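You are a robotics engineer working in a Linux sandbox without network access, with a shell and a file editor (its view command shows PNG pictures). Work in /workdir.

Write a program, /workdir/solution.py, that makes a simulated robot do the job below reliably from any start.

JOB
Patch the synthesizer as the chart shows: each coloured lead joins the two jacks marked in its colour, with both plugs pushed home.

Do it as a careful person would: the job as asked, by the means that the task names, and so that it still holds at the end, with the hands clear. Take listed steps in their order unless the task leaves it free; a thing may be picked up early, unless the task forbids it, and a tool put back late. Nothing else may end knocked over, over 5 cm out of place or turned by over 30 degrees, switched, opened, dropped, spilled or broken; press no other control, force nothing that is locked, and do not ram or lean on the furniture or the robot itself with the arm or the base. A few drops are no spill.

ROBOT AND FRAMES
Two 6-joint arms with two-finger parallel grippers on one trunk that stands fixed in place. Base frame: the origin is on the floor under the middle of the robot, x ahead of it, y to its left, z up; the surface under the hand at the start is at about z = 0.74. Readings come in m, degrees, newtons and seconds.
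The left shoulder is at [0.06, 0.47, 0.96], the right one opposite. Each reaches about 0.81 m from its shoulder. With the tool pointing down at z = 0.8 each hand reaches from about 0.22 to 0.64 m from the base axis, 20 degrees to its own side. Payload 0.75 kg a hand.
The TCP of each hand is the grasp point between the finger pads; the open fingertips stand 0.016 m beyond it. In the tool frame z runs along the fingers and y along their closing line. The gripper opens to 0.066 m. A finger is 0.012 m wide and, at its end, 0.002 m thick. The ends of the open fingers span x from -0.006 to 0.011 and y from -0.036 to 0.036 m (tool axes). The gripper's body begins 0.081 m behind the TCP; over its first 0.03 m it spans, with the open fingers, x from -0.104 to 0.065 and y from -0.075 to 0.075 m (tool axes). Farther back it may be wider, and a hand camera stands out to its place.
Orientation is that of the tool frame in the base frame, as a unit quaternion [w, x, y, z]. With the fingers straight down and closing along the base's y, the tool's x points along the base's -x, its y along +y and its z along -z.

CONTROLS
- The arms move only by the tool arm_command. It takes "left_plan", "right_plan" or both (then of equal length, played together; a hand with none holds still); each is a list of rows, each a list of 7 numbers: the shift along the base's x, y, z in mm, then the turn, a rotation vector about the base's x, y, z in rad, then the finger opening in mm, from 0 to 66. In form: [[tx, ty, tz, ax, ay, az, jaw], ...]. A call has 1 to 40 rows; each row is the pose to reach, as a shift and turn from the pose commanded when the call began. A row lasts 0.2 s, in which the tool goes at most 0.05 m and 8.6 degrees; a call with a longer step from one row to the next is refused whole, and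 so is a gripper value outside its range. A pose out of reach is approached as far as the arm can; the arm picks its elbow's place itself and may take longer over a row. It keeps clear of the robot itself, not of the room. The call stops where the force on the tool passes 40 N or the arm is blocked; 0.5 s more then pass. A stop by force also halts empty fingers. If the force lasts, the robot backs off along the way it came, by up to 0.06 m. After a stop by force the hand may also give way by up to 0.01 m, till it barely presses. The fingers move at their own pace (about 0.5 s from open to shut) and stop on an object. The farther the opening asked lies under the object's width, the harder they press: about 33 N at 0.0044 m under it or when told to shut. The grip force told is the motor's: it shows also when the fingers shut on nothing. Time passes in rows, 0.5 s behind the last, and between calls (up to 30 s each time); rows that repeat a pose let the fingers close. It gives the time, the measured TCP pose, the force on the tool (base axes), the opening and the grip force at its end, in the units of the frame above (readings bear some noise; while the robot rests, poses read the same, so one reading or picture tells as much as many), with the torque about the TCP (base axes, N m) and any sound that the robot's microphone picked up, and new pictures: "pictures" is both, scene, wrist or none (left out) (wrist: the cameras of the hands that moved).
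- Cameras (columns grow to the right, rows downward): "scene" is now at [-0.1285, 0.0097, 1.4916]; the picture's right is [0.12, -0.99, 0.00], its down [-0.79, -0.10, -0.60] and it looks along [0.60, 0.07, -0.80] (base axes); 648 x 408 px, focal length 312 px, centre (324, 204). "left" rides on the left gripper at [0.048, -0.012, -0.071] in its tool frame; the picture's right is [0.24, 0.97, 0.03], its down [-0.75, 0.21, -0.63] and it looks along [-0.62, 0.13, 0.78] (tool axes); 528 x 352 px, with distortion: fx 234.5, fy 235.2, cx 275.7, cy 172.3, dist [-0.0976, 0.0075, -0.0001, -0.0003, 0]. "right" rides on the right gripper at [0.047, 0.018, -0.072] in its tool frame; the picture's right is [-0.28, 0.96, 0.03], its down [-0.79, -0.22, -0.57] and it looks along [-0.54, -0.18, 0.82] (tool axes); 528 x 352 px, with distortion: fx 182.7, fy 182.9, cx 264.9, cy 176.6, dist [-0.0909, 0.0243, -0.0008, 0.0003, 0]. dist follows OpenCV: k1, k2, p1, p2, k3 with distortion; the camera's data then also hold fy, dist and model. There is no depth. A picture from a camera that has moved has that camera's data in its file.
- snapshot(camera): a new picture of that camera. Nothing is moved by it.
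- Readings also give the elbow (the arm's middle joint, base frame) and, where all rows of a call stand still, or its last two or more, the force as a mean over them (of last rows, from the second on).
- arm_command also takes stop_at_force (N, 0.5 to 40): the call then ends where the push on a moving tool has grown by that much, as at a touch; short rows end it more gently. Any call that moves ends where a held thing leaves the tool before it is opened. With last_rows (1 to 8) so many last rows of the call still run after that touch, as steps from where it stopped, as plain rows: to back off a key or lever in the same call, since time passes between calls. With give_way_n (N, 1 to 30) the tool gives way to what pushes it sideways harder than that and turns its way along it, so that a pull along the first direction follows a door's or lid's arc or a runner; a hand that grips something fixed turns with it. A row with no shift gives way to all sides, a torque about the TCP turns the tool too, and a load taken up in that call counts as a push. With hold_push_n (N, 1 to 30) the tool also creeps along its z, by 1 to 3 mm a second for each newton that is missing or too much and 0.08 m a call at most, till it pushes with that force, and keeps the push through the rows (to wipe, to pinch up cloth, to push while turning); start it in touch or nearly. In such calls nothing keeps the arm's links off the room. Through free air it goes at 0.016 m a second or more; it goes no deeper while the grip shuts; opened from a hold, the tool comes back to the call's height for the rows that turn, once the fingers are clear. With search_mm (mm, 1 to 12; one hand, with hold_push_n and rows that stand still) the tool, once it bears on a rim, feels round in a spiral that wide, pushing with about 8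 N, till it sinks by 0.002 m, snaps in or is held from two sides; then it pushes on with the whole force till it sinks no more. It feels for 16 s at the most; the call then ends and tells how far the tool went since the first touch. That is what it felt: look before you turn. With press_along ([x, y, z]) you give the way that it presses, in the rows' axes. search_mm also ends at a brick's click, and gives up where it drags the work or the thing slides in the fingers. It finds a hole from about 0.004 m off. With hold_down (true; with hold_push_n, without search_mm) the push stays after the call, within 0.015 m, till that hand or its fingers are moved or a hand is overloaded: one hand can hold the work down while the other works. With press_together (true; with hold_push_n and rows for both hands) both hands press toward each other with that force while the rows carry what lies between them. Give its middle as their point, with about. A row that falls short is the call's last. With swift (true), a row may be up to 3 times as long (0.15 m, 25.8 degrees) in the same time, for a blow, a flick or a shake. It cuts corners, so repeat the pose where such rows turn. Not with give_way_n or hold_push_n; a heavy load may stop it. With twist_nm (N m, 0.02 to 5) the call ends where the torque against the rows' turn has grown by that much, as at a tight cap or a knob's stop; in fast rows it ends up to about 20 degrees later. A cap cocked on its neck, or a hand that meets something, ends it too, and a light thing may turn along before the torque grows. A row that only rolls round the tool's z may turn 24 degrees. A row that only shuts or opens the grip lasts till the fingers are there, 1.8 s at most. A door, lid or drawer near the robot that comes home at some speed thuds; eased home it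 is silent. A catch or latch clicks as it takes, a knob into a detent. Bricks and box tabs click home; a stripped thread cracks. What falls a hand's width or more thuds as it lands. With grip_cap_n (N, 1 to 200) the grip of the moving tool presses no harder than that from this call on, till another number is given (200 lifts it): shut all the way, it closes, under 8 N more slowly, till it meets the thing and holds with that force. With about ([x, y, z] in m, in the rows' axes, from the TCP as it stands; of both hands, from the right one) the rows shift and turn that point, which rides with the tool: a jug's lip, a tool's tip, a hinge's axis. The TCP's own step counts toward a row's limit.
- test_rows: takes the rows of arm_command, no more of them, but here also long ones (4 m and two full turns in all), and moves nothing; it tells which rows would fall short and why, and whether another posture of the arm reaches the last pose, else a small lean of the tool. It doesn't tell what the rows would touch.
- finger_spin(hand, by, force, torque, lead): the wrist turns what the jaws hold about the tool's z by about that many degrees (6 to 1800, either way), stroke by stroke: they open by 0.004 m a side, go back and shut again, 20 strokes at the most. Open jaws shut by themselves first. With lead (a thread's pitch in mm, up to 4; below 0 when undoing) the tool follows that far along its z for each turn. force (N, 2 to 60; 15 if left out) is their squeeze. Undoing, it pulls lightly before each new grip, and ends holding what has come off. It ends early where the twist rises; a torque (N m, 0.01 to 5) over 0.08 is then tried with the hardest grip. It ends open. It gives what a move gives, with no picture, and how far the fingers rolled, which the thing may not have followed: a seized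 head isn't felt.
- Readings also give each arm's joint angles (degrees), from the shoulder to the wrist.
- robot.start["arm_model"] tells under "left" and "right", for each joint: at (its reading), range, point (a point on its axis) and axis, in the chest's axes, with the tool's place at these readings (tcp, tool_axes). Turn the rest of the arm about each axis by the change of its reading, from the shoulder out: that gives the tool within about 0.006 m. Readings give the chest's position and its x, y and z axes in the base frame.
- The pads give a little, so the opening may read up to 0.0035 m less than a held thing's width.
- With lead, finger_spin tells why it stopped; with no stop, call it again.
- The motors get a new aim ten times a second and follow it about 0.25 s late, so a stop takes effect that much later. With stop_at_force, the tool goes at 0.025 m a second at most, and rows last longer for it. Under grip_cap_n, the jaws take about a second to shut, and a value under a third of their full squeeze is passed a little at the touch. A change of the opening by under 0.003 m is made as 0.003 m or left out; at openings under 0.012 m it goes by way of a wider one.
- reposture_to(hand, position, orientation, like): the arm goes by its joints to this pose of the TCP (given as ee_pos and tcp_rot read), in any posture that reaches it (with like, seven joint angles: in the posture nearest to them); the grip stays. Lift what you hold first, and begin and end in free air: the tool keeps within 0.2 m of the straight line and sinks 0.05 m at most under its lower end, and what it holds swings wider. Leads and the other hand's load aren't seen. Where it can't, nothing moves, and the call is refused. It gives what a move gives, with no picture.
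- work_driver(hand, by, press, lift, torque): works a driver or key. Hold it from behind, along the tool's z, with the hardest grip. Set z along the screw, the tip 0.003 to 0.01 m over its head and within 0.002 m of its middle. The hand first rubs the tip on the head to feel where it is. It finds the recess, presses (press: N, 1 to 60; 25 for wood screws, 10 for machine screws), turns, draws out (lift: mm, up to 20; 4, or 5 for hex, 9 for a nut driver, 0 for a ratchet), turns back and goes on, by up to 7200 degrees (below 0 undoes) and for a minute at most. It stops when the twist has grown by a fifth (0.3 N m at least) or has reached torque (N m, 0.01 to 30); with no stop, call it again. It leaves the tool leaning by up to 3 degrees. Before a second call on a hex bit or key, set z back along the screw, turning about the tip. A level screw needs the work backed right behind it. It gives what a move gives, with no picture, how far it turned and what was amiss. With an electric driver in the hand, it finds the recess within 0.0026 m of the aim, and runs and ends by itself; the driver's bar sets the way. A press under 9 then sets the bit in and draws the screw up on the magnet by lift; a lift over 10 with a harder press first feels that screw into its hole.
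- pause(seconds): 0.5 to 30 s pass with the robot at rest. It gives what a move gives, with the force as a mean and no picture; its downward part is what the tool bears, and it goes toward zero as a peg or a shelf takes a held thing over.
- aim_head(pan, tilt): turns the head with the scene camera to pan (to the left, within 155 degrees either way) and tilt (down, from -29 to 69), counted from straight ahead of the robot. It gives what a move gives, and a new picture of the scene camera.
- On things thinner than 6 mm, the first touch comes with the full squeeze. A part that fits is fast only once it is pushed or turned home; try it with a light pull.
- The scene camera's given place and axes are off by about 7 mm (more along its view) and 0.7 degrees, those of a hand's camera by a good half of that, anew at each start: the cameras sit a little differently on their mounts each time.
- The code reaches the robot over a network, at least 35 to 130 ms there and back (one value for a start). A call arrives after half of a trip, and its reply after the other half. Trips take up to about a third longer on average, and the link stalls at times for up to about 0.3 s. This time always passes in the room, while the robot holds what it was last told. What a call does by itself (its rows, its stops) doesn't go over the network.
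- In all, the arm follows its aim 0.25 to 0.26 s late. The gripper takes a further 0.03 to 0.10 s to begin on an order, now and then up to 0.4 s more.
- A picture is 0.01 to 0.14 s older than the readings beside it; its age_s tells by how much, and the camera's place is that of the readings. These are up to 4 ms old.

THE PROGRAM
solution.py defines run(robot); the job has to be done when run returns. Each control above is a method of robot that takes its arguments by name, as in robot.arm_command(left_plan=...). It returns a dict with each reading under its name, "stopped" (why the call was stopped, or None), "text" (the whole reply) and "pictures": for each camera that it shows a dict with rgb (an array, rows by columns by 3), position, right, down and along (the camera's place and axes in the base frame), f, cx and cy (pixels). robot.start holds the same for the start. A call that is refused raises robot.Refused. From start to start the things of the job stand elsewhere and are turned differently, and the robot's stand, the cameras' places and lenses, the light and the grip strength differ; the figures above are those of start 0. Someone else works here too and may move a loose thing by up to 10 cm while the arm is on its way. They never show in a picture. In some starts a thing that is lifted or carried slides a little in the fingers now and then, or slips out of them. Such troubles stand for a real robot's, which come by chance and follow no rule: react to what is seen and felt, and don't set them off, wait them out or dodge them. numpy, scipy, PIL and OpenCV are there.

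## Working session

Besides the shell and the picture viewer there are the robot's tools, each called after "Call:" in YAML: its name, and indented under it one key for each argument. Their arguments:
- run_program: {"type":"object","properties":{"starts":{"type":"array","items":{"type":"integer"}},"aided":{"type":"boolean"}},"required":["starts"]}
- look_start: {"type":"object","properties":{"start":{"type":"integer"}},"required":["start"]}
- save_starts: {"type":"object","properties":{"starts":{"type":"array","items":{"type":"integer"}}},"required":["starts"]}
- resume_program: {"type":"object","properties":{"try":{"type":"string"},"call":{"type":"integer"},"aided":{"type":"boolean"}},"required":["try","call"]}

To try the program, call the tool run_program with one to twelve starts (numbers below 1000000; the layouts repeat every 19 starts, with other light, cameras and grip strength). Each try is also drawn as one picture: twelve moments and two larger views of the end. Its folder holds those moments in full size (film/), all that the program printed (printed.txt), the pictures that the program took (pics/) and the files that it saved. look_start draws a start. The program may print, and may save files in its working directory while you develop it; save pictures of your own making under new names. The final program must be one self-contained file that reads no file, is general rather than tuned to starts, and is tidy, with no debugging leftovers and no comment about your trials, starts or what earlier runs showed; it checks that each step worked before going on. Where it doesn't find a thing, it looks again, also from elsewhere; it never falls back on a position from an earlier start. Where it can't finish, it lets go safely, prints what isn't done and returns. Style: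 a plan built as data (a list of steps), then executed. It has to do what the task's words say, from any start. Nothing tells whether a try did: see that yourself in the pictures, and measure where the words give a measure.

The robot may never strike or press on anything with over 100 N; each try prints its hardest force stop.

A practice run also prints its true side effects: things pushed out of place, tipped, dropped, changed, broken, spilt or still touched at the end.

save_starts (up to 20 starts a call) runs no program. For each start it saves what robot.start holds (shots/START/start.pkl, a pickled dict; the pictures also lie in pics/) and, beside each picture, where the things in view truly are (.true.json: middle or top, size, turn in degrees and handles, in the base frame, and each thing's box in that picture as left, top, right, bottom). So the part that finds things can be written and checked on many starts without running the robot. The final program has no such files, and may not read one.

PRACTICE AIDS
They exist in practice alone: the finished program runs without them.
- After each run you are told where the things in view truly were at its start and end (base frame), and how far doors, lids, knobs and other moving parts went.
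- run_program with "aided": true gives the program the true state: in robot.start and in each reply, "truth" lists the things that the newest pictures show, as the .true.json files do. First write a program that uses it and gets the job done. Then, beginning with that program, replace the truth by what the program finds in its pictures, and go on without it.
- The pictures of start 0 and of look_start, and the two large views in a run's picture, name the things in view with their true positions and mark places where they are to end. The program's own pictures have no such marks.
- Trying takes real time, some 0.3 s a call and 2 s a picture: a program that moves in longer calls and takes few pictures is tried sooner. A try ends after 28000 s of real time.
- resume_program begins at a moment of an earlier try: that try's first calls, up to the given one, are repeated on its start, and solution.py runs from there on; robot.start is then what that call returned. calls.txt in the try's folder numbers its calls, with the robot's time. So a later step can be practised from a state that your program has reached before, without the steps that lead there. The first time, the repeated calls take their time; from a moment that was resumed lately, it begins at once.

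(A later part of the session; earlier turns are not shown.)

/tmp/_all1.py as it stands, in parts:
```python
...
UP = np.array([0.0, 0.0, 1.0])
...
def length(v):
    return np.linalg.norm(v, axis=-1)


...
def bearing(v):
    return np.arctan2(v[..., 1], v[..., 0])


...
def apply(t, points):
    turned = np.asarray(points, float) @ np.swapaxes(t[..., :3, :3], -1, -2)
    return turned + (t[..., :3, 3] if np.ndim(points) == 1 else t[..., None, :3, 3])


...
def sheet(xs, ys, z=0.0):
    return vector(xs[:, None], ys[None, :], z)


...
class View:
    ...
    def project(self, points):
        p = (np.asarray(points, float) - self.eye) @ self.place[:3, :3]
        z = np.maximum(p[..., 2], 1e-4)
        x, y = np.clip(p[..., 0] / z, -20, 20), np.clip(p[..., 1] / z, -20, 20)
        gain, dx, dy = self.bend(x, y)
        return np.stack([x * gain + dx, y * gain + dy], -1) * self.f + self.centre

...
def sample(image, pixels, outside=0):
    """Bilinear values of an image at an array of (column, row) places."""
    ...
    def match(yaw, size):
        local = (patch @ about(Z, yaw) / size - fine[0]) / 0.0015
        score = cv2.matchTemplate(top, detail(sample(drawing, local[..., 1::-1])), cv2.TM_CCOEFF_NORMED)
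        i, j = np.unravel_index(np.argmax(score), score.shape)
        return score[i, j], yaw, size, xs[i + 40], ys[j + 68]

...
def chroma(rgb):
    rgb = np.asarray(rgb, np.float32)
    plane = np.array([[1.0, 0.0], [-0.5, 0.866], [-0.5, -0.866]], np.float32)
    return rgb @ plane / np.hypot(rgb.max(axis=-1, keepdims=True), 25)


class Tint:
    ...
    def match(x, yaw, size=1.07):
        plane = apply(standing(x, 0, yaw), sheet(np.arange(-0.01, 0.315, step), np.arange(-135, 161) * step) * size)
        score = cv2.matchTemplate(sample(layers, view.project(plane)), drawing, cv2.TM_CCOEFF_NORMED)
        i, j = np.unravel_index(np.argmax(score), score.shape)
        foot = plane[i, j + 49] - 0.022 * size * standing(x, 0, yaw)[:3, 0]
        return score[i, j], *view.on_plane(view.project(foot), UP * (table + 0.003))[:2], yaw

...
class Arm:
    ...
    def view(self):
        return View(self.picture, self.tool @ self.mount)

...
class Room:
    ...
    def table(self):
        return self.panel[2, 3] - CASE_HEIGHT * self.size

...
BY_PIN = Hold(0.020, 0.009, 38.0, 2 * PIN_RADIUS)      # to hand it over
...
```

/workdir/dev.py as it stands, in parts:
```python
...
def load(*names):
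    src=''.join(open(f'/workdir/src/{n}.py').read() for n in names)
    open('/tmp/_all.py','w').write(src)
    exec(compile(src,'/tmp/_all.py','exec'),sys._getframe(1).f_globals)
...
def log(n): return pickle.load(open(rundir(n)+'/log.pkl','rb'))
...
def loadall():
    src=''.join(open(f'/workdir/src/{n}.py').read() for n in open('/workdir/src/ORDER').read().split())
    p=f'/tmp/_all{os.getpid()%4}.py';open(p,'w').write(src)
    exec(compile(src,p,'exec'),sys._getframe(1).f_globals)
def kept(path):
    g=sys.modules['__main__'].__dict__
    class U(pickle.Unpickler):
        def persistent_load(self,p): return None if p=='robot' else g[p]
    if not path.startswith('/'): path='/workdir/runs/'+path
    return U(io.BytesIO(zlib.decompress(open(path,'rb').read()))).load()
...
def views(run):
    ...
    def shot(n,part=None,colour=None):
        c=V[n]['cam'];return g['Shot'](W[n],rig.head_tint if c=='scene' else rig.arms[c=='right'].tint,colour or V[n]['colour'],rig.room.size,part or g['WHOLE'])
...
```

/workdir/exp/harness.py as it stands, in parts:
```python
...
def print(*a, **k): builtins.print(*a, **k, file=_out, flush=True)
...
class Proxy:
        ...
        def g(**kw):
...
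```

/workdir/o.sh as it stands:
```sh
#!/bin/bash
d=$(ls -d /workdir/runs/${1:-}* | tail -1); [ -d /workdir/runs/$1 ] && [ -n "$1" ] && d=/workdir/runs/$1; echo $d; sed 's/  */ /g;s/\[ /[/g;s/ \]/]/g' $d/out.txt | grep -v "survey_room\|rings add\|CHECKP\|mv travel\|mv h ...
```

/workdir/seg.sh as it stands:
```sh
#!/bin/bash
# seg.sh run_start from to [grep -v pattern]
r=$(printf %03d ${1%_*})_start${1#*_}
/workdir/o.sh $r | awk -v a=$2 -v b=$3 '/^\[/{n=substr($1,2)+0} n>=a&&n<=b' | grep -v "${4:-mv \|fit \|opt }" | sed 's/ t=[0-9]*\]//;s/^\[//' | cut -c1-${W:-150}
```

View /workdir/v/b.png

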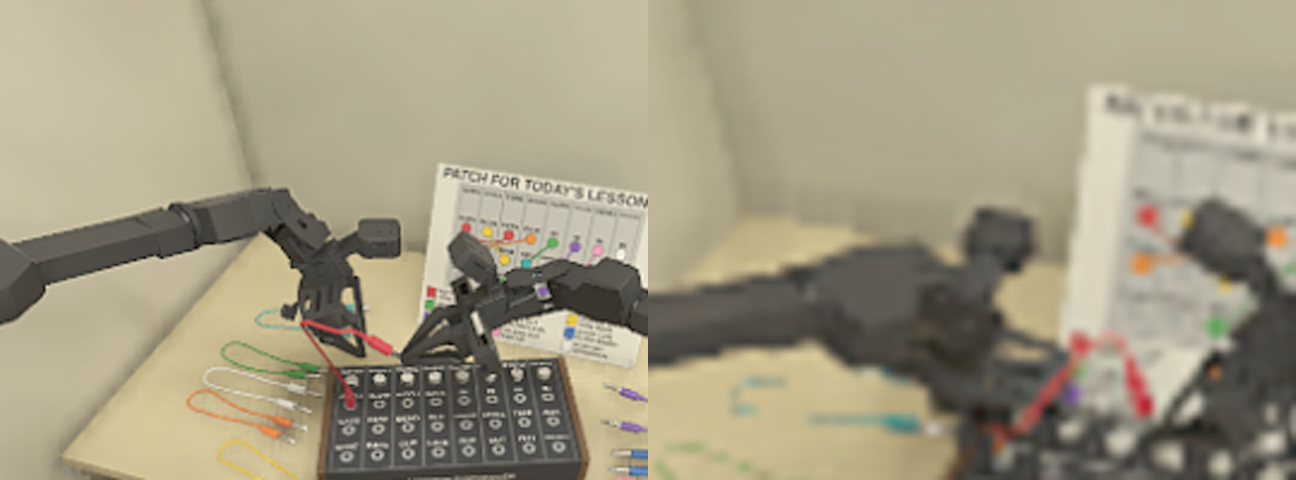

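```bash
cd /workdir && python vw.py 4 0.75 29_6:194-199 29_2:965-970,997-1002 29_8:710-719,977-981 29_5:907-916
```

```text
(no output)
```

View /workdir/v/a.png

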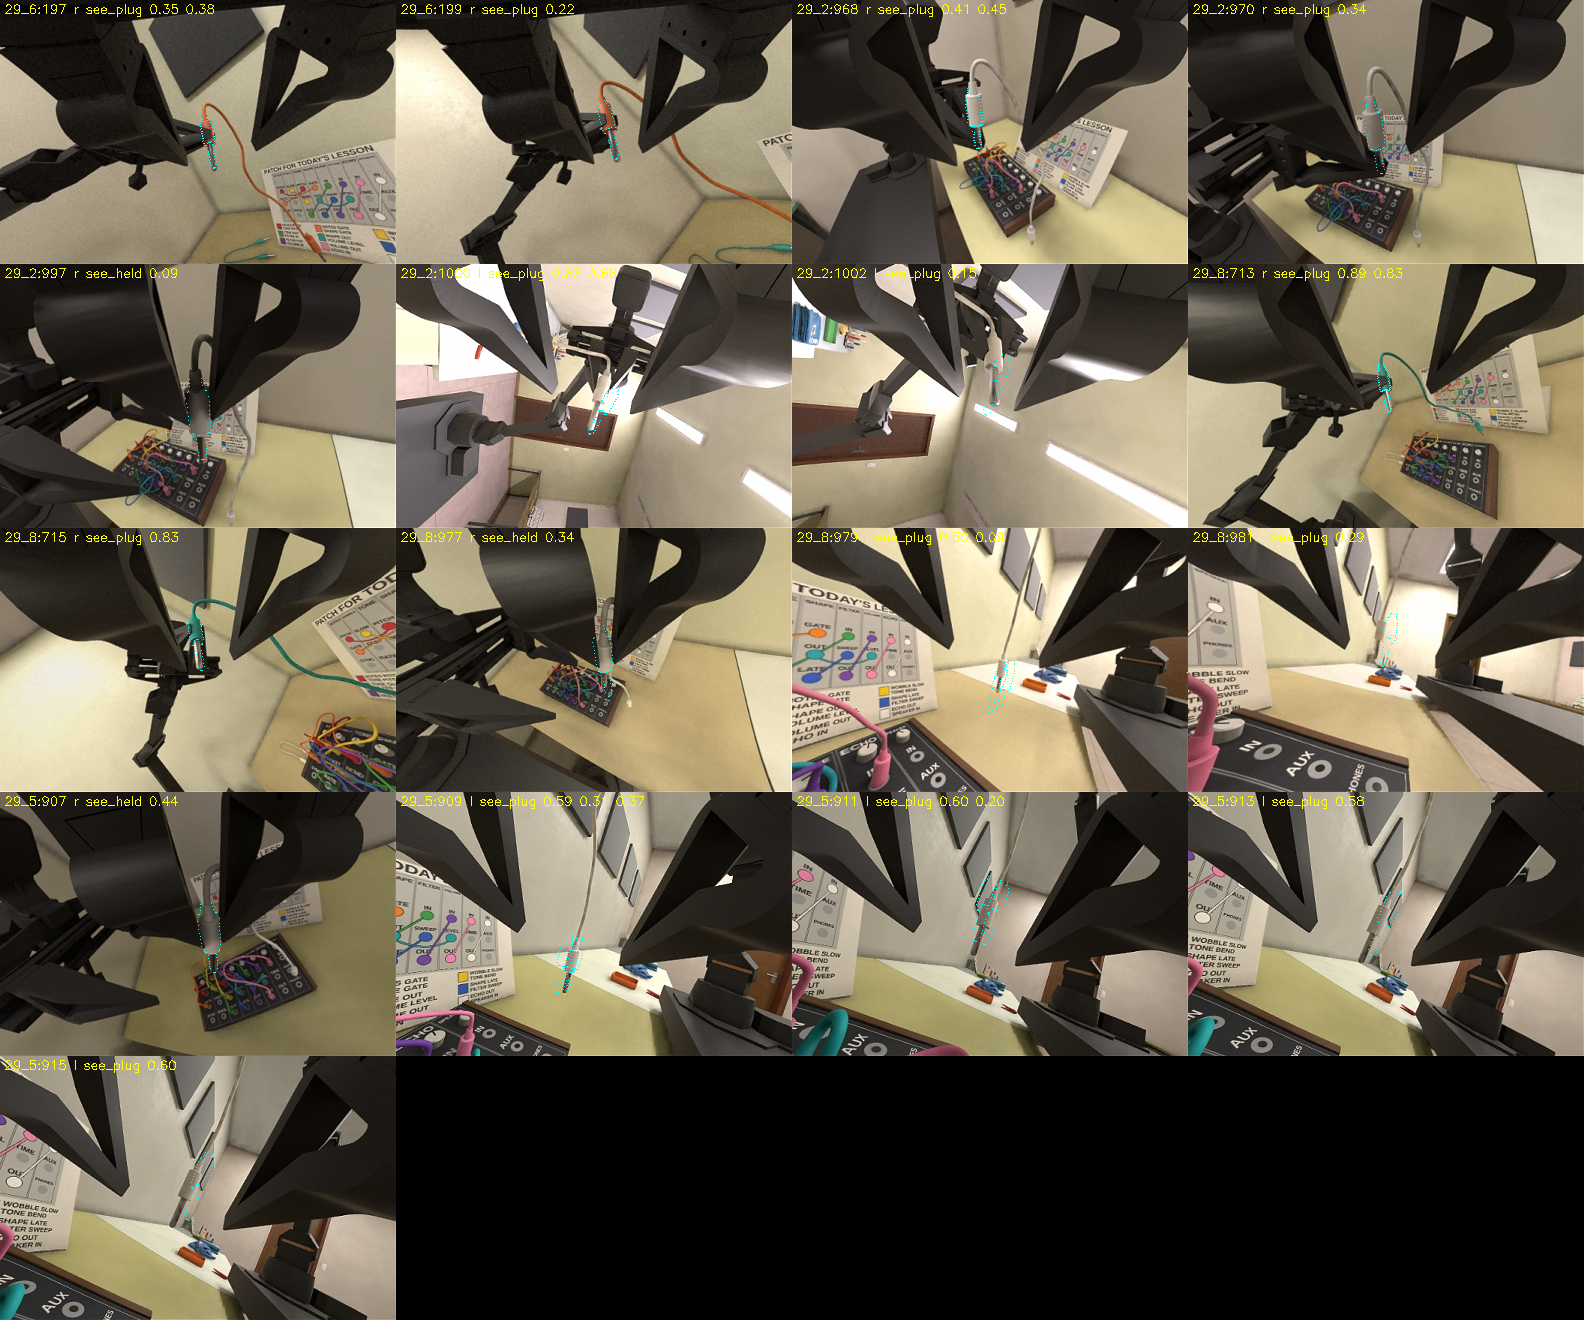

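```bash
cd /workdir && cat > ho.py <<'EOF'
from dev import *; loadall(); import re,collections
# ho.py RUN: final fit against first guess, for each kind of hand-over
R=collections.defaultdict(list)
for d in sorted(glob.glob('/workdir/runs/%03d_start*'%int(sys.argv[1])),key=lambda p:int(p.split('start')[1])):
    V,F=pickle.load(open(d+'/views.pkl','rb'));ev=[(int(m[1]),m[2],m[3],m[4]) for m in (re.match(r'\[(\d+) t=\d+\] ([A-Z_]+) ?(\w*) ?(\w*)',l) for l in open(d+'/out.txt')) if m]
    for e,nx in zip(ev,ev[1:]+[(9999,)]):
        if e[1] not in('HAND_OVER','CATCH_OTHER_END'): continue
        fs=[f for f in F if e[0]<f['n'][0]<=nx[0] and f['who']=='see_plug']
        if len(fs)<2: continue
        rig=kept(d+'/state_%d.bin'%e[0])[0];g=rig.arms[e[2]=='right']
        kind='catch' if e[1][0]=='C' else 'body' if g.hold is not BY_PIN else 'first' if rig.room.anchor is None else 'second'
        G=fs[0]['guess'];P=fs[-1]['plug'];st=UP*(0.02 if kind in('catch','body') else -0.016)
        R[kind,e[2][0]].append((d.split('start')[1],e[3][:3],(apply(P,st)-apply(G,st))@G[:3,:3]*1e3,np.degrees(P[:3,2]@G[:3,:2]),fs[0]['scores'][0],fs[-1]['scores'][0]))
for k in sorted(R):
    A=np.array([np.r_[r[2],r[3]] for r in R[k] if r[1]!='whi'])
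    print(k,len(A),'mean',A.mean(0).round(1),'sd',A.std(0).round(1))
    if len(sys.argv)>2 and k[0] in sys.argv[2]: print('   ','; '.join('%s%s %s %s %.1f %.1f'%(r[0],r[1],','.join('%.0f'%x for x in r[2]),','.join('%.0f'%x for x in r[3]),r[4],r[5]) for r in R[k]))
EOF
python ho.py 29 body,catch; ./seg.sh 29_8 705 720 "opt "; ./seg.sh 29_0 402 412 "opt "
```

```text
('body', 'l') 23 mean [-2.2  0.8  0.5 -3.2  0.4] sd [3.4 2.4 2.1 3.9 1.2]
    0ora 2,-1,3 -4,1 0.7 0.6; 0yel -1,7,-4 -2,1 0.8 0.7; 0gre -3,-1,3 -10,-1 1.0 0.8; 0tea 1,-1,0 -3,1 1.0 0.9; 2ora 0,2,1 -1,1 0.7 0.6; 2yel -1,2,-1 -2,1 0.9 0.8; 2gre -2,1,1 -1,1 0.9 0.9; 2tea 1,-4,2 -0,1 1.0 0.9; 5ora 3,5,-3 -1,1 0.7 0.6; 5yel 2,3,1 8,-1 0.8 0.8; 6ora -0,3,1 -2,2 0.4 0.2; 6ora -3,0,1 -2,2 0.4 0.2; 6ora -2,2,1 -2,2 0.4 0.3; 6ora -3,2,-1 -2,1 0.4 0.2; 6ora -3,1,-1 -2,1 0.4 0.2; 8ora 0,-0,1 -1,2 0.6 0.6; 8yel -0,3,0 -4,1 0.8 0.8; 8gre -1,0,6 -1,-1 0.9 0.9; 8tea -8,-3,-0 -10,-1 0.9 0.8; 8tea -10,-3,1 -10,-2 0.9 0.8; 8tea -7,-0,-2 -7,-2 0.9 0.9; 8tea -9,-1,-1 -9,-2 0.9 0.9; 8tea -6,-0,0 -5,0 0.9 0.9
('body', 'r') 5 mean [ 1.   1.8  0.6 -2.  -1.1] sd [1.7 2.6 1.8 2.1 1.2]
    0pin 2,3,1 -1,-0 0.7 0.7; 2whi -14,6,5 -4,18 0.6 0.2; 5blu -2,1,1 -5,-2 0.9 0.8; 5pur 1,6,4 -2,1 0.9 0.7; 5pin 0,0,-1 -3,-2 0.8 0.8; 8pin 3,-1,-1 1,-2 0.6 0.7
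('catch', 'l') 28 mean [10.2  6.7 -7.8 -2.3  0.8] sd [19.1  7.6 14.1  5.   3.5]
    0red -14,10,-1 -3,0 0.8 0.8; 0ora 19,14,0 -2,3 0.8 0.7; 0yel 26,8,5 2,-0 0.9 0.9; 0gre 60,15,-8 0,1 1.0 1.0; 0blu -7,12,-1 7,1 0.8 0.9; 0pur 2,6,-5 -2,1 0.9 1.0; 0tea 20,9,-4 3,0 0.9 1.0; 2red -5,6,-27 -6,-5 0.9 0.9; 2ora 14,1,-22 1,3 0.8 0.7; 2yel 20,10,-21 0,1 0.9 0.9; 2gre 18,11,-33 1,-0 1.0 1.0; 2blu 11,10,-20 3,5 1.0 1.0; 2pur -17,29,-29 -2,3 1.0 1.0; 2tea 13,8,-27 1,1 1.0 1.0; 2pin -15,5,-20 -5,-5 0.9 0.9; 2pin -2,19,-20 -1,6 1.0 0.9; 3red 7,3,-14 -3,0 0.9 0.7; 5red -1,5,-7 -2,3 0.9 0.8; 5ora 21,1,2 0,-12 0.8 0.7; 5yel 23,-1,1 -2,3 0.9 0.8; 6red 1,8,-24 -1,1 0.8 0.6; 8red -17,-3,9 -12,1 0.9 0.8; 8ora 7,5,8 -7,2 0.8 0.7; 8yel 51,10,15 2,2 0.9 0.8; 8gre 32,5,-4 -20,3 1.0 1.0; 8blu 6,-11,16 -4,-1 0.9 0.9; 8pur -16,-4,8 -5,0 0.9 0.9; 8tea 29,-1,6 -5,7 1.0 0.9
('catch', 'r') 7 mean [16.8  2.   1.5 -0.2 -1.4] sd [14.5  4.5  5.   2.3  0.9]
    0pin 22,-5,1 1,-0 0.9 0.9; 0whi 20,8,-16 -0,-2 0.5 0.6; 5gre 2,0,-9 -4,-2 1.0 0.9; 5blu 16,3,1 2,-2 1.0 0.8; 5pur 36,10,3 2,-0 1.0 0.9; 5tea -5,5,1 -2,-2 1.0 0.9; 5pin 36,3,8 -2,-1 1.0 0.9; 5whi 8,-8,-10 6,-8 0.6 0.6; 5whi 21,2,-1 -10,27 0.5 0.7; 5whi 35,26,-21 14,8 0.6 0.3; 5whi 8,-2,-22 -17,-7 0.6 0.8; 5whi 33,2,-24 30,-19 0.6 0.5; 8pin 11,-2,6 1,-2 0.8 0.7; 8whi 15,-13,4 17,-3 0.5 0.3; 8whi -0,-11,7 17,-2 0.5 0.3; 8whi -6,-7,8 13,2 0.5 0.3; 8whi 8,-9,0 9,4 0.5 0.3
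('first', 'l') 7 mean [ 4.4 -0.3 -1.9  0.3  0.9] sd [0.9 1.2 1.5 1.9 0.9]
('first', 'r') 27 mean [ 1.6  0.2 -1.2  0.9 -1.2] sd [1.5 2.1 1.8 1.2 1.3]
('second', 'l') 7 mean [ 2.2 -0.6 -0.1  0.8  2.2] sd [1.3 1.3 1.  1.8 1.3]
('second', 'r') 26 mean [ 1.9  2.3 -0.5 -2.1 -2.8] sd [2.  2.2 2.2 3.4 2.3]
705 mv pick_up l 542 318 761 e -1.2 0.3 -1.6 F -5 1 2 o 33.5
706 fit pick_up 0.94 d -0.5 -0.2 -0.3 tilt -0.3 -0.1
707 mv pick_up l 543 318 760 e -1.0 0.7 0.5 F -1 1 -2 o 23.4
708 mv pick_up l 544 317 749 e -0.4 -0.3 1.5 F -2 1 4 o 23.4
709 grip l 0 11.4 F 2 -1 5
709 closed held 14.6 0.0 13.2 phi 85.1
710 mv pick_up l 544 317 795 e 0.4 0.1 0.6 F 1 -0 -6 o 11.4
710 HAND_OVER left teal
713 fit see_plug 0.89 d -4.7 -4.9 -0.6 tilt -13.8 -7.1
715 fit see_plug 0.83 0.83 d -0.0 2.0 0.4 tilt 4.1 6.3
716 mv take r 378 -75 1175 e -0.3 1.3 -0.3 F -6 -5 -3 o 38.0
717 grip r 0 2.1 F -5 -3 0
718 grip r 16.0 16.1 F -0 -0 -0
719 mv close_on r 374 -123 1170 e 0.3 0.9 -1.1 F 8 5 1 o 16.1
TROUBLE the right hand missed the plug
719 RECOVER
719 HAND_OVER left teal
403 mv pick_up l 573 372 786 e -0.1 0.6 1.1 F 1 0 3 o 34.6
404 fit pick_up 0.91 d 0.5 -0.1 1.2 tilt -0.4 0.7
405 mv pick_up l 576 370 771 e 2.2 0.3 1.3 F -9 2 3 o 34.6
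406 fit pick_up 0.91 d 0.2 -0.2 0.1 tilt -1.0 0.1
407 mv pick_up l 573 371 767 e -0.6 1.1 -0.9 F 2 2 2 o 23.4
408 mv pick_up l 582 369 766 e 7.7 -0.7 10.6 F -5 2 9 o 23.4
409 grip l 0 0.0 F -4 1 8
410 grip l 23.299999999999997 23.0 F -3 0 8
411 mv close_on l 584 369 817 e 1.3 0.7 0.1 F 8 -1 -3 o 23.0
TROUBLE the left hand missed the plug
411 RECOVER
412 mv recover l 582 372 875 e -0.6 0.3 -1.3 F 2 -0 -4 o 23.0
412 PICK_UP green left
```

```bash
cd /workdir && python vw.py 6 z 29_8:713-751 29_0:404-406 && ./seg.sh 29_8 719 751 "opt \|RECOVER\|TROUBLE\|close_on\|16.0"; python - <<'EOF'
from dev import *; loadall()
for s in (0,2,3,5,6,8):
    r=kept(f'029_start{s}/state_74.bin')[0];print(s,r.room.size,[np.degrees(a.offset).round(1) for a in r.arms])
EOF
```

```text
719 HAND_OVER left teal
722 fit see_plug 0.90 d -5.7 -4.6 1.2 tilt -12.3 -7.1
724 fit see_plug 0.82 0.79 d -0.5 2.2 -0.2 tilt 2.7 5.1
725 mv take r 376 -75 1174 e -1.9 -0.1 -1.4 F -7 -5 -3 o 38.0
726 grip r 0 2.1 F -5 -4 1
728 HAND_OVER left teal
731 fit see_plug 0.87 d -4.2 -1.7 -1.9 tilt -13.6 -10.3
733 fit see_plug 0.85 0.75 d -0.4 2.2 -0.2 tilt 6.4 9.0
734 mv take r 377 -77 1179 e -1.1 0.4 -0.6 F -6 -4 -3 o 38.2
735 grip r 0 2.3 F -4 -4 -0
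737 HAND_OVER left teal
740 fit see_plug 0.89 d -5.1 -2.5 -0.3 tilt -12.7 -7.9
742 fit see_plug 0.87 0.77 d -0.3 2.3 -0.7 tilt 3.3 6.1
743 mv take r 378 -76 1177 e 0.5 0.3 -1.6 F -7 -5 -3 o 38.2
744 grip r 0 2.1 F -5 -3 -1
746 HAND_OVER left teal
749 fit see_plug 0.90 d -4.5 -3.4 -0.2 tilt -13.6 -9.8
751 fit see_plug 0.89 0.79 d 0.6 3.1 0.0 tilt 8.1 10.4
0 1.02953394242723 [array([0.7, 0. , 0.3, 1.4, 2.8, 0. ]), array([ 1.7,  0.1,  0.1, -1.8, -2.2, -0.5])]
2 1.1241981911241528 [array([ 0.9, -0.5,  0.5, -3.7,  0.7, -2. ]), array([-0.3, -0. , -0.1, -0.2,  2.7,  2. ])]
3 1.0830696718018866 [array([-0.3, -0.2, -0.3, -1.4, -2.4, -1.3]), array([-0.9, -0.1, -0.4,  0.6,  0.9, -2.6])]
5 0.9924889399035922 [array([-1. ,  0.7, -0.5,  5. ,  0.8, -3.7]), array([ 0.5,  0.4, -0.5, -0.7, -1.2, -0.2])]
6 1.0928964132400119 [array([-0.1,  0.1, -0.3, -0.6, -0.9, -4.3]), array([ 0.8,  0.3, -0.5, -3.3,  0.3, -2. ])]
8 0.9730990554111487 [array([-1.5,  0.5, -0.7,  3.6,  1.3,  1.5]), array([-0.5, -0.1,  0.4,  0.6,  1.7, -2.5])]
```

View /workdir/v/a.png

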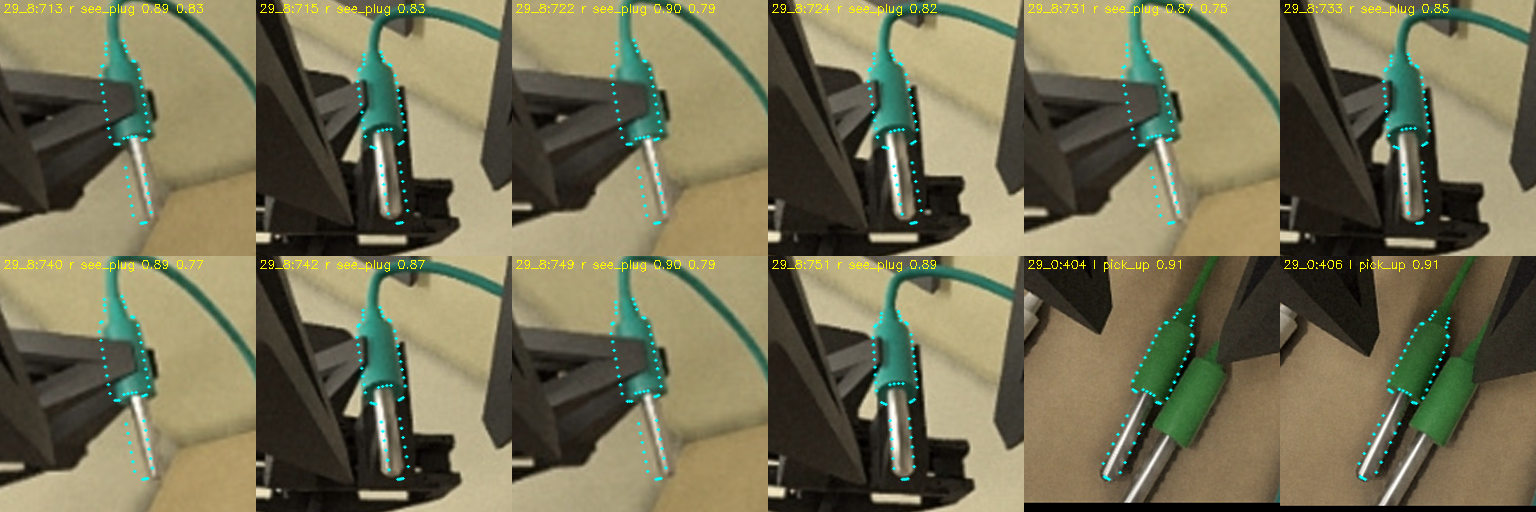

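```bash
cd /workdir && cat > chr.py <<'EOF'
from dev import *; loadall(); import collections
for d in sorted(glob.glob('/workdir/runs/%03d_start*'%int(sys.argv[1])),key=lambda p:int(p.split('start')[1])):
    s=d.split('start')[1];shot,V,F,rig=views(sys.argv[1]+'_'+s);R=collections.defaultdict(list)
    for f in F:
        if f['who'] in('pick_up','see_plug') and f['colour'] in sys.argv[2] and (f['colour']!='white' or f['who']=='pick_up' or len(f['n'])==2):
            sh=shot(f['n'][0]);P=apply(f['plug'],sheet([-.003,0,.003],[-.003,0,.003],0).reshape(-1,1,3)+np.outer([-.022,-.018,-.012,-.005],UP)).reshape(-1,3)
            c=sample(sh.image,sh.view.project(P))*sh.tint.gain
            R[f['colour'][:3],V[f['n'][0]]['cam'][0],f['who'][0]].append(np.r_[np.median(chroma(c),0),np.median(c.max(1))])
    print(s,'table',[a.tint.table.round(2) for a in rig.arms],' | '.join('%s %s%s '%k+('%.0f±%.0f/%.2f/%.0f'%(np.degrees(bearing(np.median(v,0))),np.degrees(bearing(np.array(v))).std(),length(np.median(v,0)[:2]),np.median(v,0)[2])) for k,v in sorted(R.items())))
EOF
python chr.py 29 red,orange,yellow,white; sed -n 60,80p dev.py
```

```text
    rig=kept(sorted(glob.glob(d+'/state_*'),key=lambda p:int(p.split('_')[-1][:-4]))[0])[0];W=L()
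    def shot(n,part=None,colour=None):
        c=V[n]['cam'];return g['Shot'](W[n],rig.head_tint if c=='scene' else rig.arms[c=='right'].tint,colour or V[n]['colour'],rig.room.size,part or g['WHOLE'])
    return shot,V,F,rigTraceback (most recent call last):
  File "/workdir/chr.py", line 6, in <module>
    sh=shot(f['n'][0]);P=apply(f['plug'],sheet([-.003,0,.003],[-.003,0,.003],0).reshape(-1,1,3)+np.outer([-.022,-.018,-.012,-.005],UP)).reshape(-1,3)
                                         ~~~~~^^^^^^^^^^^^^^^^^^^^^^^^^^^^^^^^^
  File "/tmp/_all2.py", line 100, in sheet
    return vector(xs[:, None], ys[None, :], z)
                  ~~^^^^^^^^^
TypeError: list indices must be integers or slices, not tuple
```

```bash
cd /workdir && sed -i 's/sheet(\[-.003,0,.003\],\[-.003,0,.003\],0)/sheet(np.r_[-.003,0,.003],np.r_[-.003,0,.003],0)/' chr.py && python chr.py 29 red,orange,yellow,white
```

```text
0 table [array([0.22, 0.16], dtype=float32), array([0.23, 0.14], dtype=float32)] ora lp 26±0/0.66/158 | ora ls 24±1/0.67/113 | ora rs 21±1/0.61/152 | red ls 5±1/0.69/92 | red rp 2±0/0.61/109 | red rs 2±0/0.63/123 | whi lp 40±3/0.06/158 | whi ls 43±0/0.06/160 | whi rs 34±4/0.07/124 | yel lp 48±0/0.67/146 | yel ls 47±1/0.68/120 | yel rs 47±1/0.64/155
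2 table [array([0.17, 0.2 ], dtype=float32), array([0.14, 0.15], dtype=float32)] ora lp 28±0/0.72/238 | ora ls 27±1/0.73/184 | ora rs 20±1/0.61/152 | red ls 9±1/0.74/150 | red rp 1±0/0.63/103 | red rs 1±0/0.64/134 | whi lp 141±21/0.03/257 | whi ls 40±0/0.13/173 | whi rs 36±2/0.08/106 | yel lp 51±1/0.75/246 | yel ls 48±1/0.76/183 | yel rs 47±0/0.65/164
3 table [array([0.18, 0.17], dtype=float32), array([0.15, 0.12], dtype=float32)] red ls -5±0/0.66/134 | red rp -4±0/0.51/127 | red rs -3±0/0.59/136
5 table [array([0.2 , 0.24], dtype=float32), array([0.18, 0.24], dtype=float32)] ora lp 22±0/0.70/151 | ora ls 22±0/0.71/127 | ora rs 20±1/0.58/127 | red ls 2±1/0.71/109 | red rp 1±0/0.59/103 | red rs 1±0/0.61/102 | whi lp 34±2/0.05/171 | whi ls 27±3/0.03/156 | whi rs 33±0/0.07/107 | yel lp 48±0/0.69/197 | yel ls 46±1/0.74/126 | yel rs 46±0/0.62/120
6 table [array([0.22, 0.18], dtype=float32), array([0.21, 0.18], dtype=float32)] ora lp 18±0/0.61/160 | ora rs 14±1/0.41/109 | red ls -3±0/0.65/84 | red rp -5±0/0.53/107 | red rs -6±0/0.54/125
8 table [array([0.21, 0.19], dtype=float32), array([0.2 , 0.16], dtype=float32)] ora lp 27±0/0.78/206 | ora ls 26±1/0.78/154 | ora rs 20±1/0.60/185 | red ls 7±1/0.78/134 | red rp 0±0/0.60/139 | red rs 0±0/0.61/154 | whi lp 42±1/0.08/196 | whi ls 47±2/0.10/234 | whi rs 41±1/0.10/153 | yel lp 50±0/0.83/214 | yel ls 47±1/0.82/146 | yel rs 45±0/0.64/183
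```

```bash
cd /workdir && cat src/chart.py; sed -n '/^def survey_room/,$p' src/calib.py; sed -n 1,19p src/kin.py; grep -n "def \|^class" src/calib.py src/cam.py src/panel.py
```

```text
# ---------------------------------------------------------------------------------------------- the chart
# Its frame: origin amid its lower edge, x up its face, y to the left, z out of its face; nominal measures.

CHART_HEIGHT, CHART_SIDE, CHART_SLOPE = 0.283, 0.2, np.radians(60)
DOTS = np.array([[0.180 - 0.042 * row, (3.5 - column) * 0.0383, 0.0] for row in range(ROWS) for column in range(COLUMNS)])


def chart_drawing(points):
    """How dark and how colourful a chart is at points of its frame, whatever patch it shows."""
    def patch(low, high):
        return box_gap(points[..., :2], low, high) < 0

    dark = 0.55 * patch([0.259, -0.157], [0.277, 0.189]) + 0.25 * patch([0.074, -0.159], [0.254, 0.159])
    dark += 0.2 * patch([0.238, -0.15], [0.248, 0.15])
    vivid = np.zeros_like(dark)
    for place in DOTS:
        vivid += 0.7 * (length(points - place) < 0.009)
        dark += 0.2 * patch(place[:2] + [0.012, -0.011], place[:2] + [0.02, 0.011])
    for key in sheet(np.array([0.057, 0.033]), np.array([0.181, 0.051, -0.078])).reshape(-1, 3)[:, :2]:
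        vivid += patch(key - 0.0095, key + 0.0095)
        dark += 0.3 * patch(key - [0.009, 0.08], key + [0.009, -0.014])
    return np.dstack([dark + 0.4 * vivid, vivid]).astype(np.float32)


def find_chart(view, tint, table):
    """The chart's pose, its size factor and how well it matched, from a picture of the head."""
    step = 0.004
    rgb = view.rgb * tint.gain
    layers = np.dstack([-np.log(rgb.mean(axis=2) + 60), 1.5 * length(chroma(rgb))]).astype(np.float32)
    points = sheet(np.arange(0.022, 0.282, step), np.arange(-49, 50) * step)
    drawing = cv2.GaussianBlur(chart_drawing(points), (0, 0), 0.7)

    def standing(x, y, yaw):
        return pose(about(Z, yaw) @ about(Y, -CHART_SLOPE), vector(x, y, table + 0.003))

    def match(x, yaw, size=1.07):
        plane = apply(standing(x, 0, yaw), sheet(np.arange(-0.01, 0.315, step), np.arange(-135, 161) * step) * size)
        score = cv2.matchTemplate(sample(layers, view.project(plane)), drawing, cv2.TM_CCOEFF_NORMED)
        i, j = np.unravel_index(np.argmax(score), score.shape)
        foot = plane[i, j + 49] - 0.022 * size * standing(x, 0, yaw)[:3, 0]
        return score[i, j], *view.on_plane(view.project(foot), UP * (table + 0.003))[:2], yaw

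    def mismatch(values):
        charts = standing(*values.T[:3])
        charts[:, :3, :3] *= values[:, 3, None, None]
        seen, drawn = sample(layers, view.project(apply(charts, points.reshape(-1, 3)[::2]))), drawing.reshape(-1, 2)[::2]
        return -unit((seen - seen.mean(axis=1, keepdims=True)).reshape(len(values), -1)) @ unit((drawn - drawn.mean(axis=0)).ravel())

    rough = sorted(match(x, yaw) for x in np.arange(0.45, 0.95, 0.035) for yaw in np.radians(np.arange(-36, 37, 4)))
    values, cost = minimise(mismatch, [[*place[1:], size] for place in rough[-3:] for size in (1.0, 1.07, 1.14)],
                            [0.008, 0.005, 0.03, 0.035], 400, 12)
    return standing(*values[:3]), values[3], -cost


def read_chart(view, chart, size):
    """The two jacks of each colour as {colour: (jack, jack)}, or None if the dots are not plain to see."""
    def colours(points):
        near = sheet(np.linspace(-0.0025, 0.0025, 3), np.linspace(-0.0025, 0.0025, 3)).reshape(-1, 3)
        return sample(view.rgb, view.project(apply(chart, (points[:, None] + near) * size))).mean(axis=1)

    ground = np.median(colours(DOTS[:COLUMNS] + [0.04, 0, 0]), axis=0)
    dots = colours(DOTS) / ground
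    seen = np.column_stack([chroma(dots * 150), 1.5 * dots.max(axis=1) * (length(chroma(dots * 150)) < 0.12)])
    shades = np.array([[*shade, 1.95 * (name == "white")] for name, shade in PALETTE.items()] + [[0, 0, 1.2]])
    slots = np.r_[np.repeat(np.arange(len(PALETTE)), 2), [len(PALETTE)] * len(DOTS)]
    gaps = length(seen[:, None] - shades[slots])
    kinds = slots[linear_sum_assignment(gaps ** 2)[1]]
    pairs = {name: tuple(np.nonzero(kinds == kind)[0].tolist()) for kind, name in enumerate(PALETTE) if kind in kinds}
    plain = length(seen - shades[kinds]).max() < 0.3 and all(len(pair) == 2 for pair in pairs.values())
    return pairs if pairs and plain else None
def survey_room(rig):
    """Find the panel from the head, then measure it and each arm's errors with the hand cameras."""
    for arm in rig.arms:
        rig.fix_aim(arm)
    rig.move({arm: [parked(arm)] for arm in rig.arms})
    for pan, tilt in HEAD_AIMS:
        rig.head_picture = rig.call("aim_head", pan=pan, tilt=tilt)["pictures"]["scene"]
        panel, size, score = find_panel(rig.scene)
        rig.room = Room(panel, size)
        survey = Survey(rig)
        if score > 0.5 and survey.add(None, (0.02, 0.01)):
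            break
    else:
        raise Trouble("the synthesizer was not found")
    for arm in rig.arms:
        count = 0
        for x, y, z, inward, tilt in SURVEY_POSES:
            axes = leaning(bearing(panel[:3, 0]) - arm.side * np.radians(inward), np.radians(tilt))
            spot = apply(panel, [x, y * arm.side, z])
            spot[0] = max(spot[0], PLATFORM_EDGE + 0.09)
            postures = arm.kin.solve(pose(axes, spot + np.outer([0, 0.03, 0.06, 0.09], unit((arm.kin.shoulder - spot) * LEVEL))))
            for q in postures[arm.kin.leeway(postures).min(axis=1) > 0][:1]:
                rig.move({arm: [q]})
                rig.grip(arm, WIDE)
                rig.look(arm)
                count += survey.add(arm, np.array([0.06, 0.014]) / np.sqrt(1 + 2 * count))
                survey.solve()
        rig.move({arm: [parked(arm)]})
        if count < 6:
            raise Trouble("the %s camera does not see the jacks" % arm.hand)


def study_chart(rig):
    """Find the chart and read it: {colour: (jack, jack)}. Two pictures from the head have to agree."""
    room, readings = rig.room, []
    for pan, tilt in HEAD_AIMS[1::-1] + HEAD_AIMS[::-1]:
        rig.head_picture = rig.call("aim_head", pan=pan, tilt=tilt)["pictures"]["scene"]
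        room.chart, room.chart_size, score = find_chart(rig.scene, rig.head_tint, room.table)
        pairs = score > 0.45 and read_chart(rig.scene, room.chart, room.chart_size)
        if pairs and pairs in readings:
            return pairs
        readings.append(pairs)
    raise Trouble("the chart could not be read")
"""Patch the synthesizer as its chart shows, with one hand that plugs in and one that hands it the plugs."""
from collections import namedtuple

import cv2
import numpy as np
from scipy.optimize import linear_sum_assignment
from scipy.spatial.transform import Rotation

# ---------------------------------------------------------------------------------------------- geometry

UP = np.array([0.0, 0.0, 1.0])
LEVEL = np.array([1.0, 1.0, 0.0])
X, Y, Z = 0, 1, 2


class Trouble(Exception):
    """A step did not work."""


src/calib.py:5:class Survey:
src/calib.py:13:    def __init__(self, rig):
src/calib.py:17:    def add(self, arm, doubt):
src/calib.py:31:    def placed(self, values):
src/calib.py:34:    def misfits(self, values):
src/calib.py:45:    def solve(self):
src/calib.py:71:def survey_room(rig):
src/calib.py:103:def study_chart(rig):
src/cam.py:3:class View:
src/cam.py:6:    def __init__(self, picture, place=None):
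src/cam.py:14:    def at(self, place):
src/cam.py:18:    def eye(self):
src/cam.py:21:    def bend(self, x, y):
src/cam.py:27:    def depth(self, points):
src/cam.py:30:    def project(self, points):
src/cam.py:37:    def rays(self, pixels):
src/cam.py:45:    def on_plane(self, pixels, point, normal=UP):
src/cam.py:49:    def inside(self, pixels, margin=2):
src/cam.py:54:def sample(image, pixels, outside=0):
src/panel.py:14:def grey(rgb):
src/panel.py:18:def ring_shade(radius, soft):
src/panel.py:22:def panel_shade(points):
src/panel.py:34:def find_panel(view, height=ROUGH_TABLE + CASE_HEIGHT, sizes=(0.92, 0.97, 1.02, 1.07, 1.12)):
src/panel.py:40:    def detail(image):
src/panel.py:48:    def match(yaw, size):
src/panel.py:59:def vertex(a, b, c):
src/panel.py:64:def ring_candidates(view, panel, size, reach, least):
src/panel.py:85:def fit_camera(view, points, pixels, doubt, noise=0.5):
src/panel.py:103:def pair_rings(view, jacks, pixels, limit):
src/panel.py:110:def sight_panel(view, panel, size, doubt):
```

```bash
cd /workdir && cat > t1.py <<'EOF'
from dev import *; loadall()
for s in (0,2,3,5,6,8):
    shot,V,F,rig=views('29_%d'%s);out=[]
    for cam in('left','right','scene'):
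        H=np.zeros(70)
        for n in V:
            if V[n]['cam']==cam and n<78:
                sh=shot(n,colour='red');c=chroma(sh.image*sh.tint.gain);m=cv2.erode(length(c),np.ones((2,2)))>.42
                H+=np.histogram(np.degrees(bearing(c[m])),70,(-25.5,44.5))[0]
        Hs=cv2.GaussianBlur(H[None],(0,0),2)[0];sh=np.arange(-12,13);sc=np.log(Hs[25+3+sh]+1)+np.log(Hs[25+23+sh]+1)
        out.append('%s red %d (%.0f %.0f) peaks %s'%(cam[0],3+sh[sc.argmax()],Hs[28+sh[sc.argmax()]],Hs[48+sh[sc.argmax()]],[i-25 for i in range(1,69) if Hs[i]>max(Hs[i-1],Hs[i+1],.5)]))
    print(s,' | '.join(out))
EOF
python t1.py
```

```text
0 l red 3 (230 847) peaks [2, 24] | r red 3 (575 557) peaks [-11, 3, 23] | s red 4 (42 194) peaks [5, 22, 40]
2 l red 8 (311 896) peaks [8, 28] | r red 3 (737 437) peaks [2, 24, 32] | s red 3 (14 182) peaks [0, 24]
3 l red 0 (270 773) peaks [-1, 21] | r red 2 (335 201) peaks [-3, 24] | s red 4 (4 138) peaks [1, 25]
5 l red 3 (360 987) peaks [2, 26] | r red 4 (596 460) peaks [-12, 2, 28] | s red 2 (18 213) peaks [4, 21, 35]
6 l red -2 (75 679) peaks [-2, 4, 19] | r red -2 (272 173) peaks [-5, 9, 19] | s red 6 (36 212) peaks [6, 26]
8 l red 7 (249 1749) peaks [6, 28] | r red 1 (690 384) peaks [-13, 1, 21] | s red 1 (11 180) peaks [1, 22, 38]
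```

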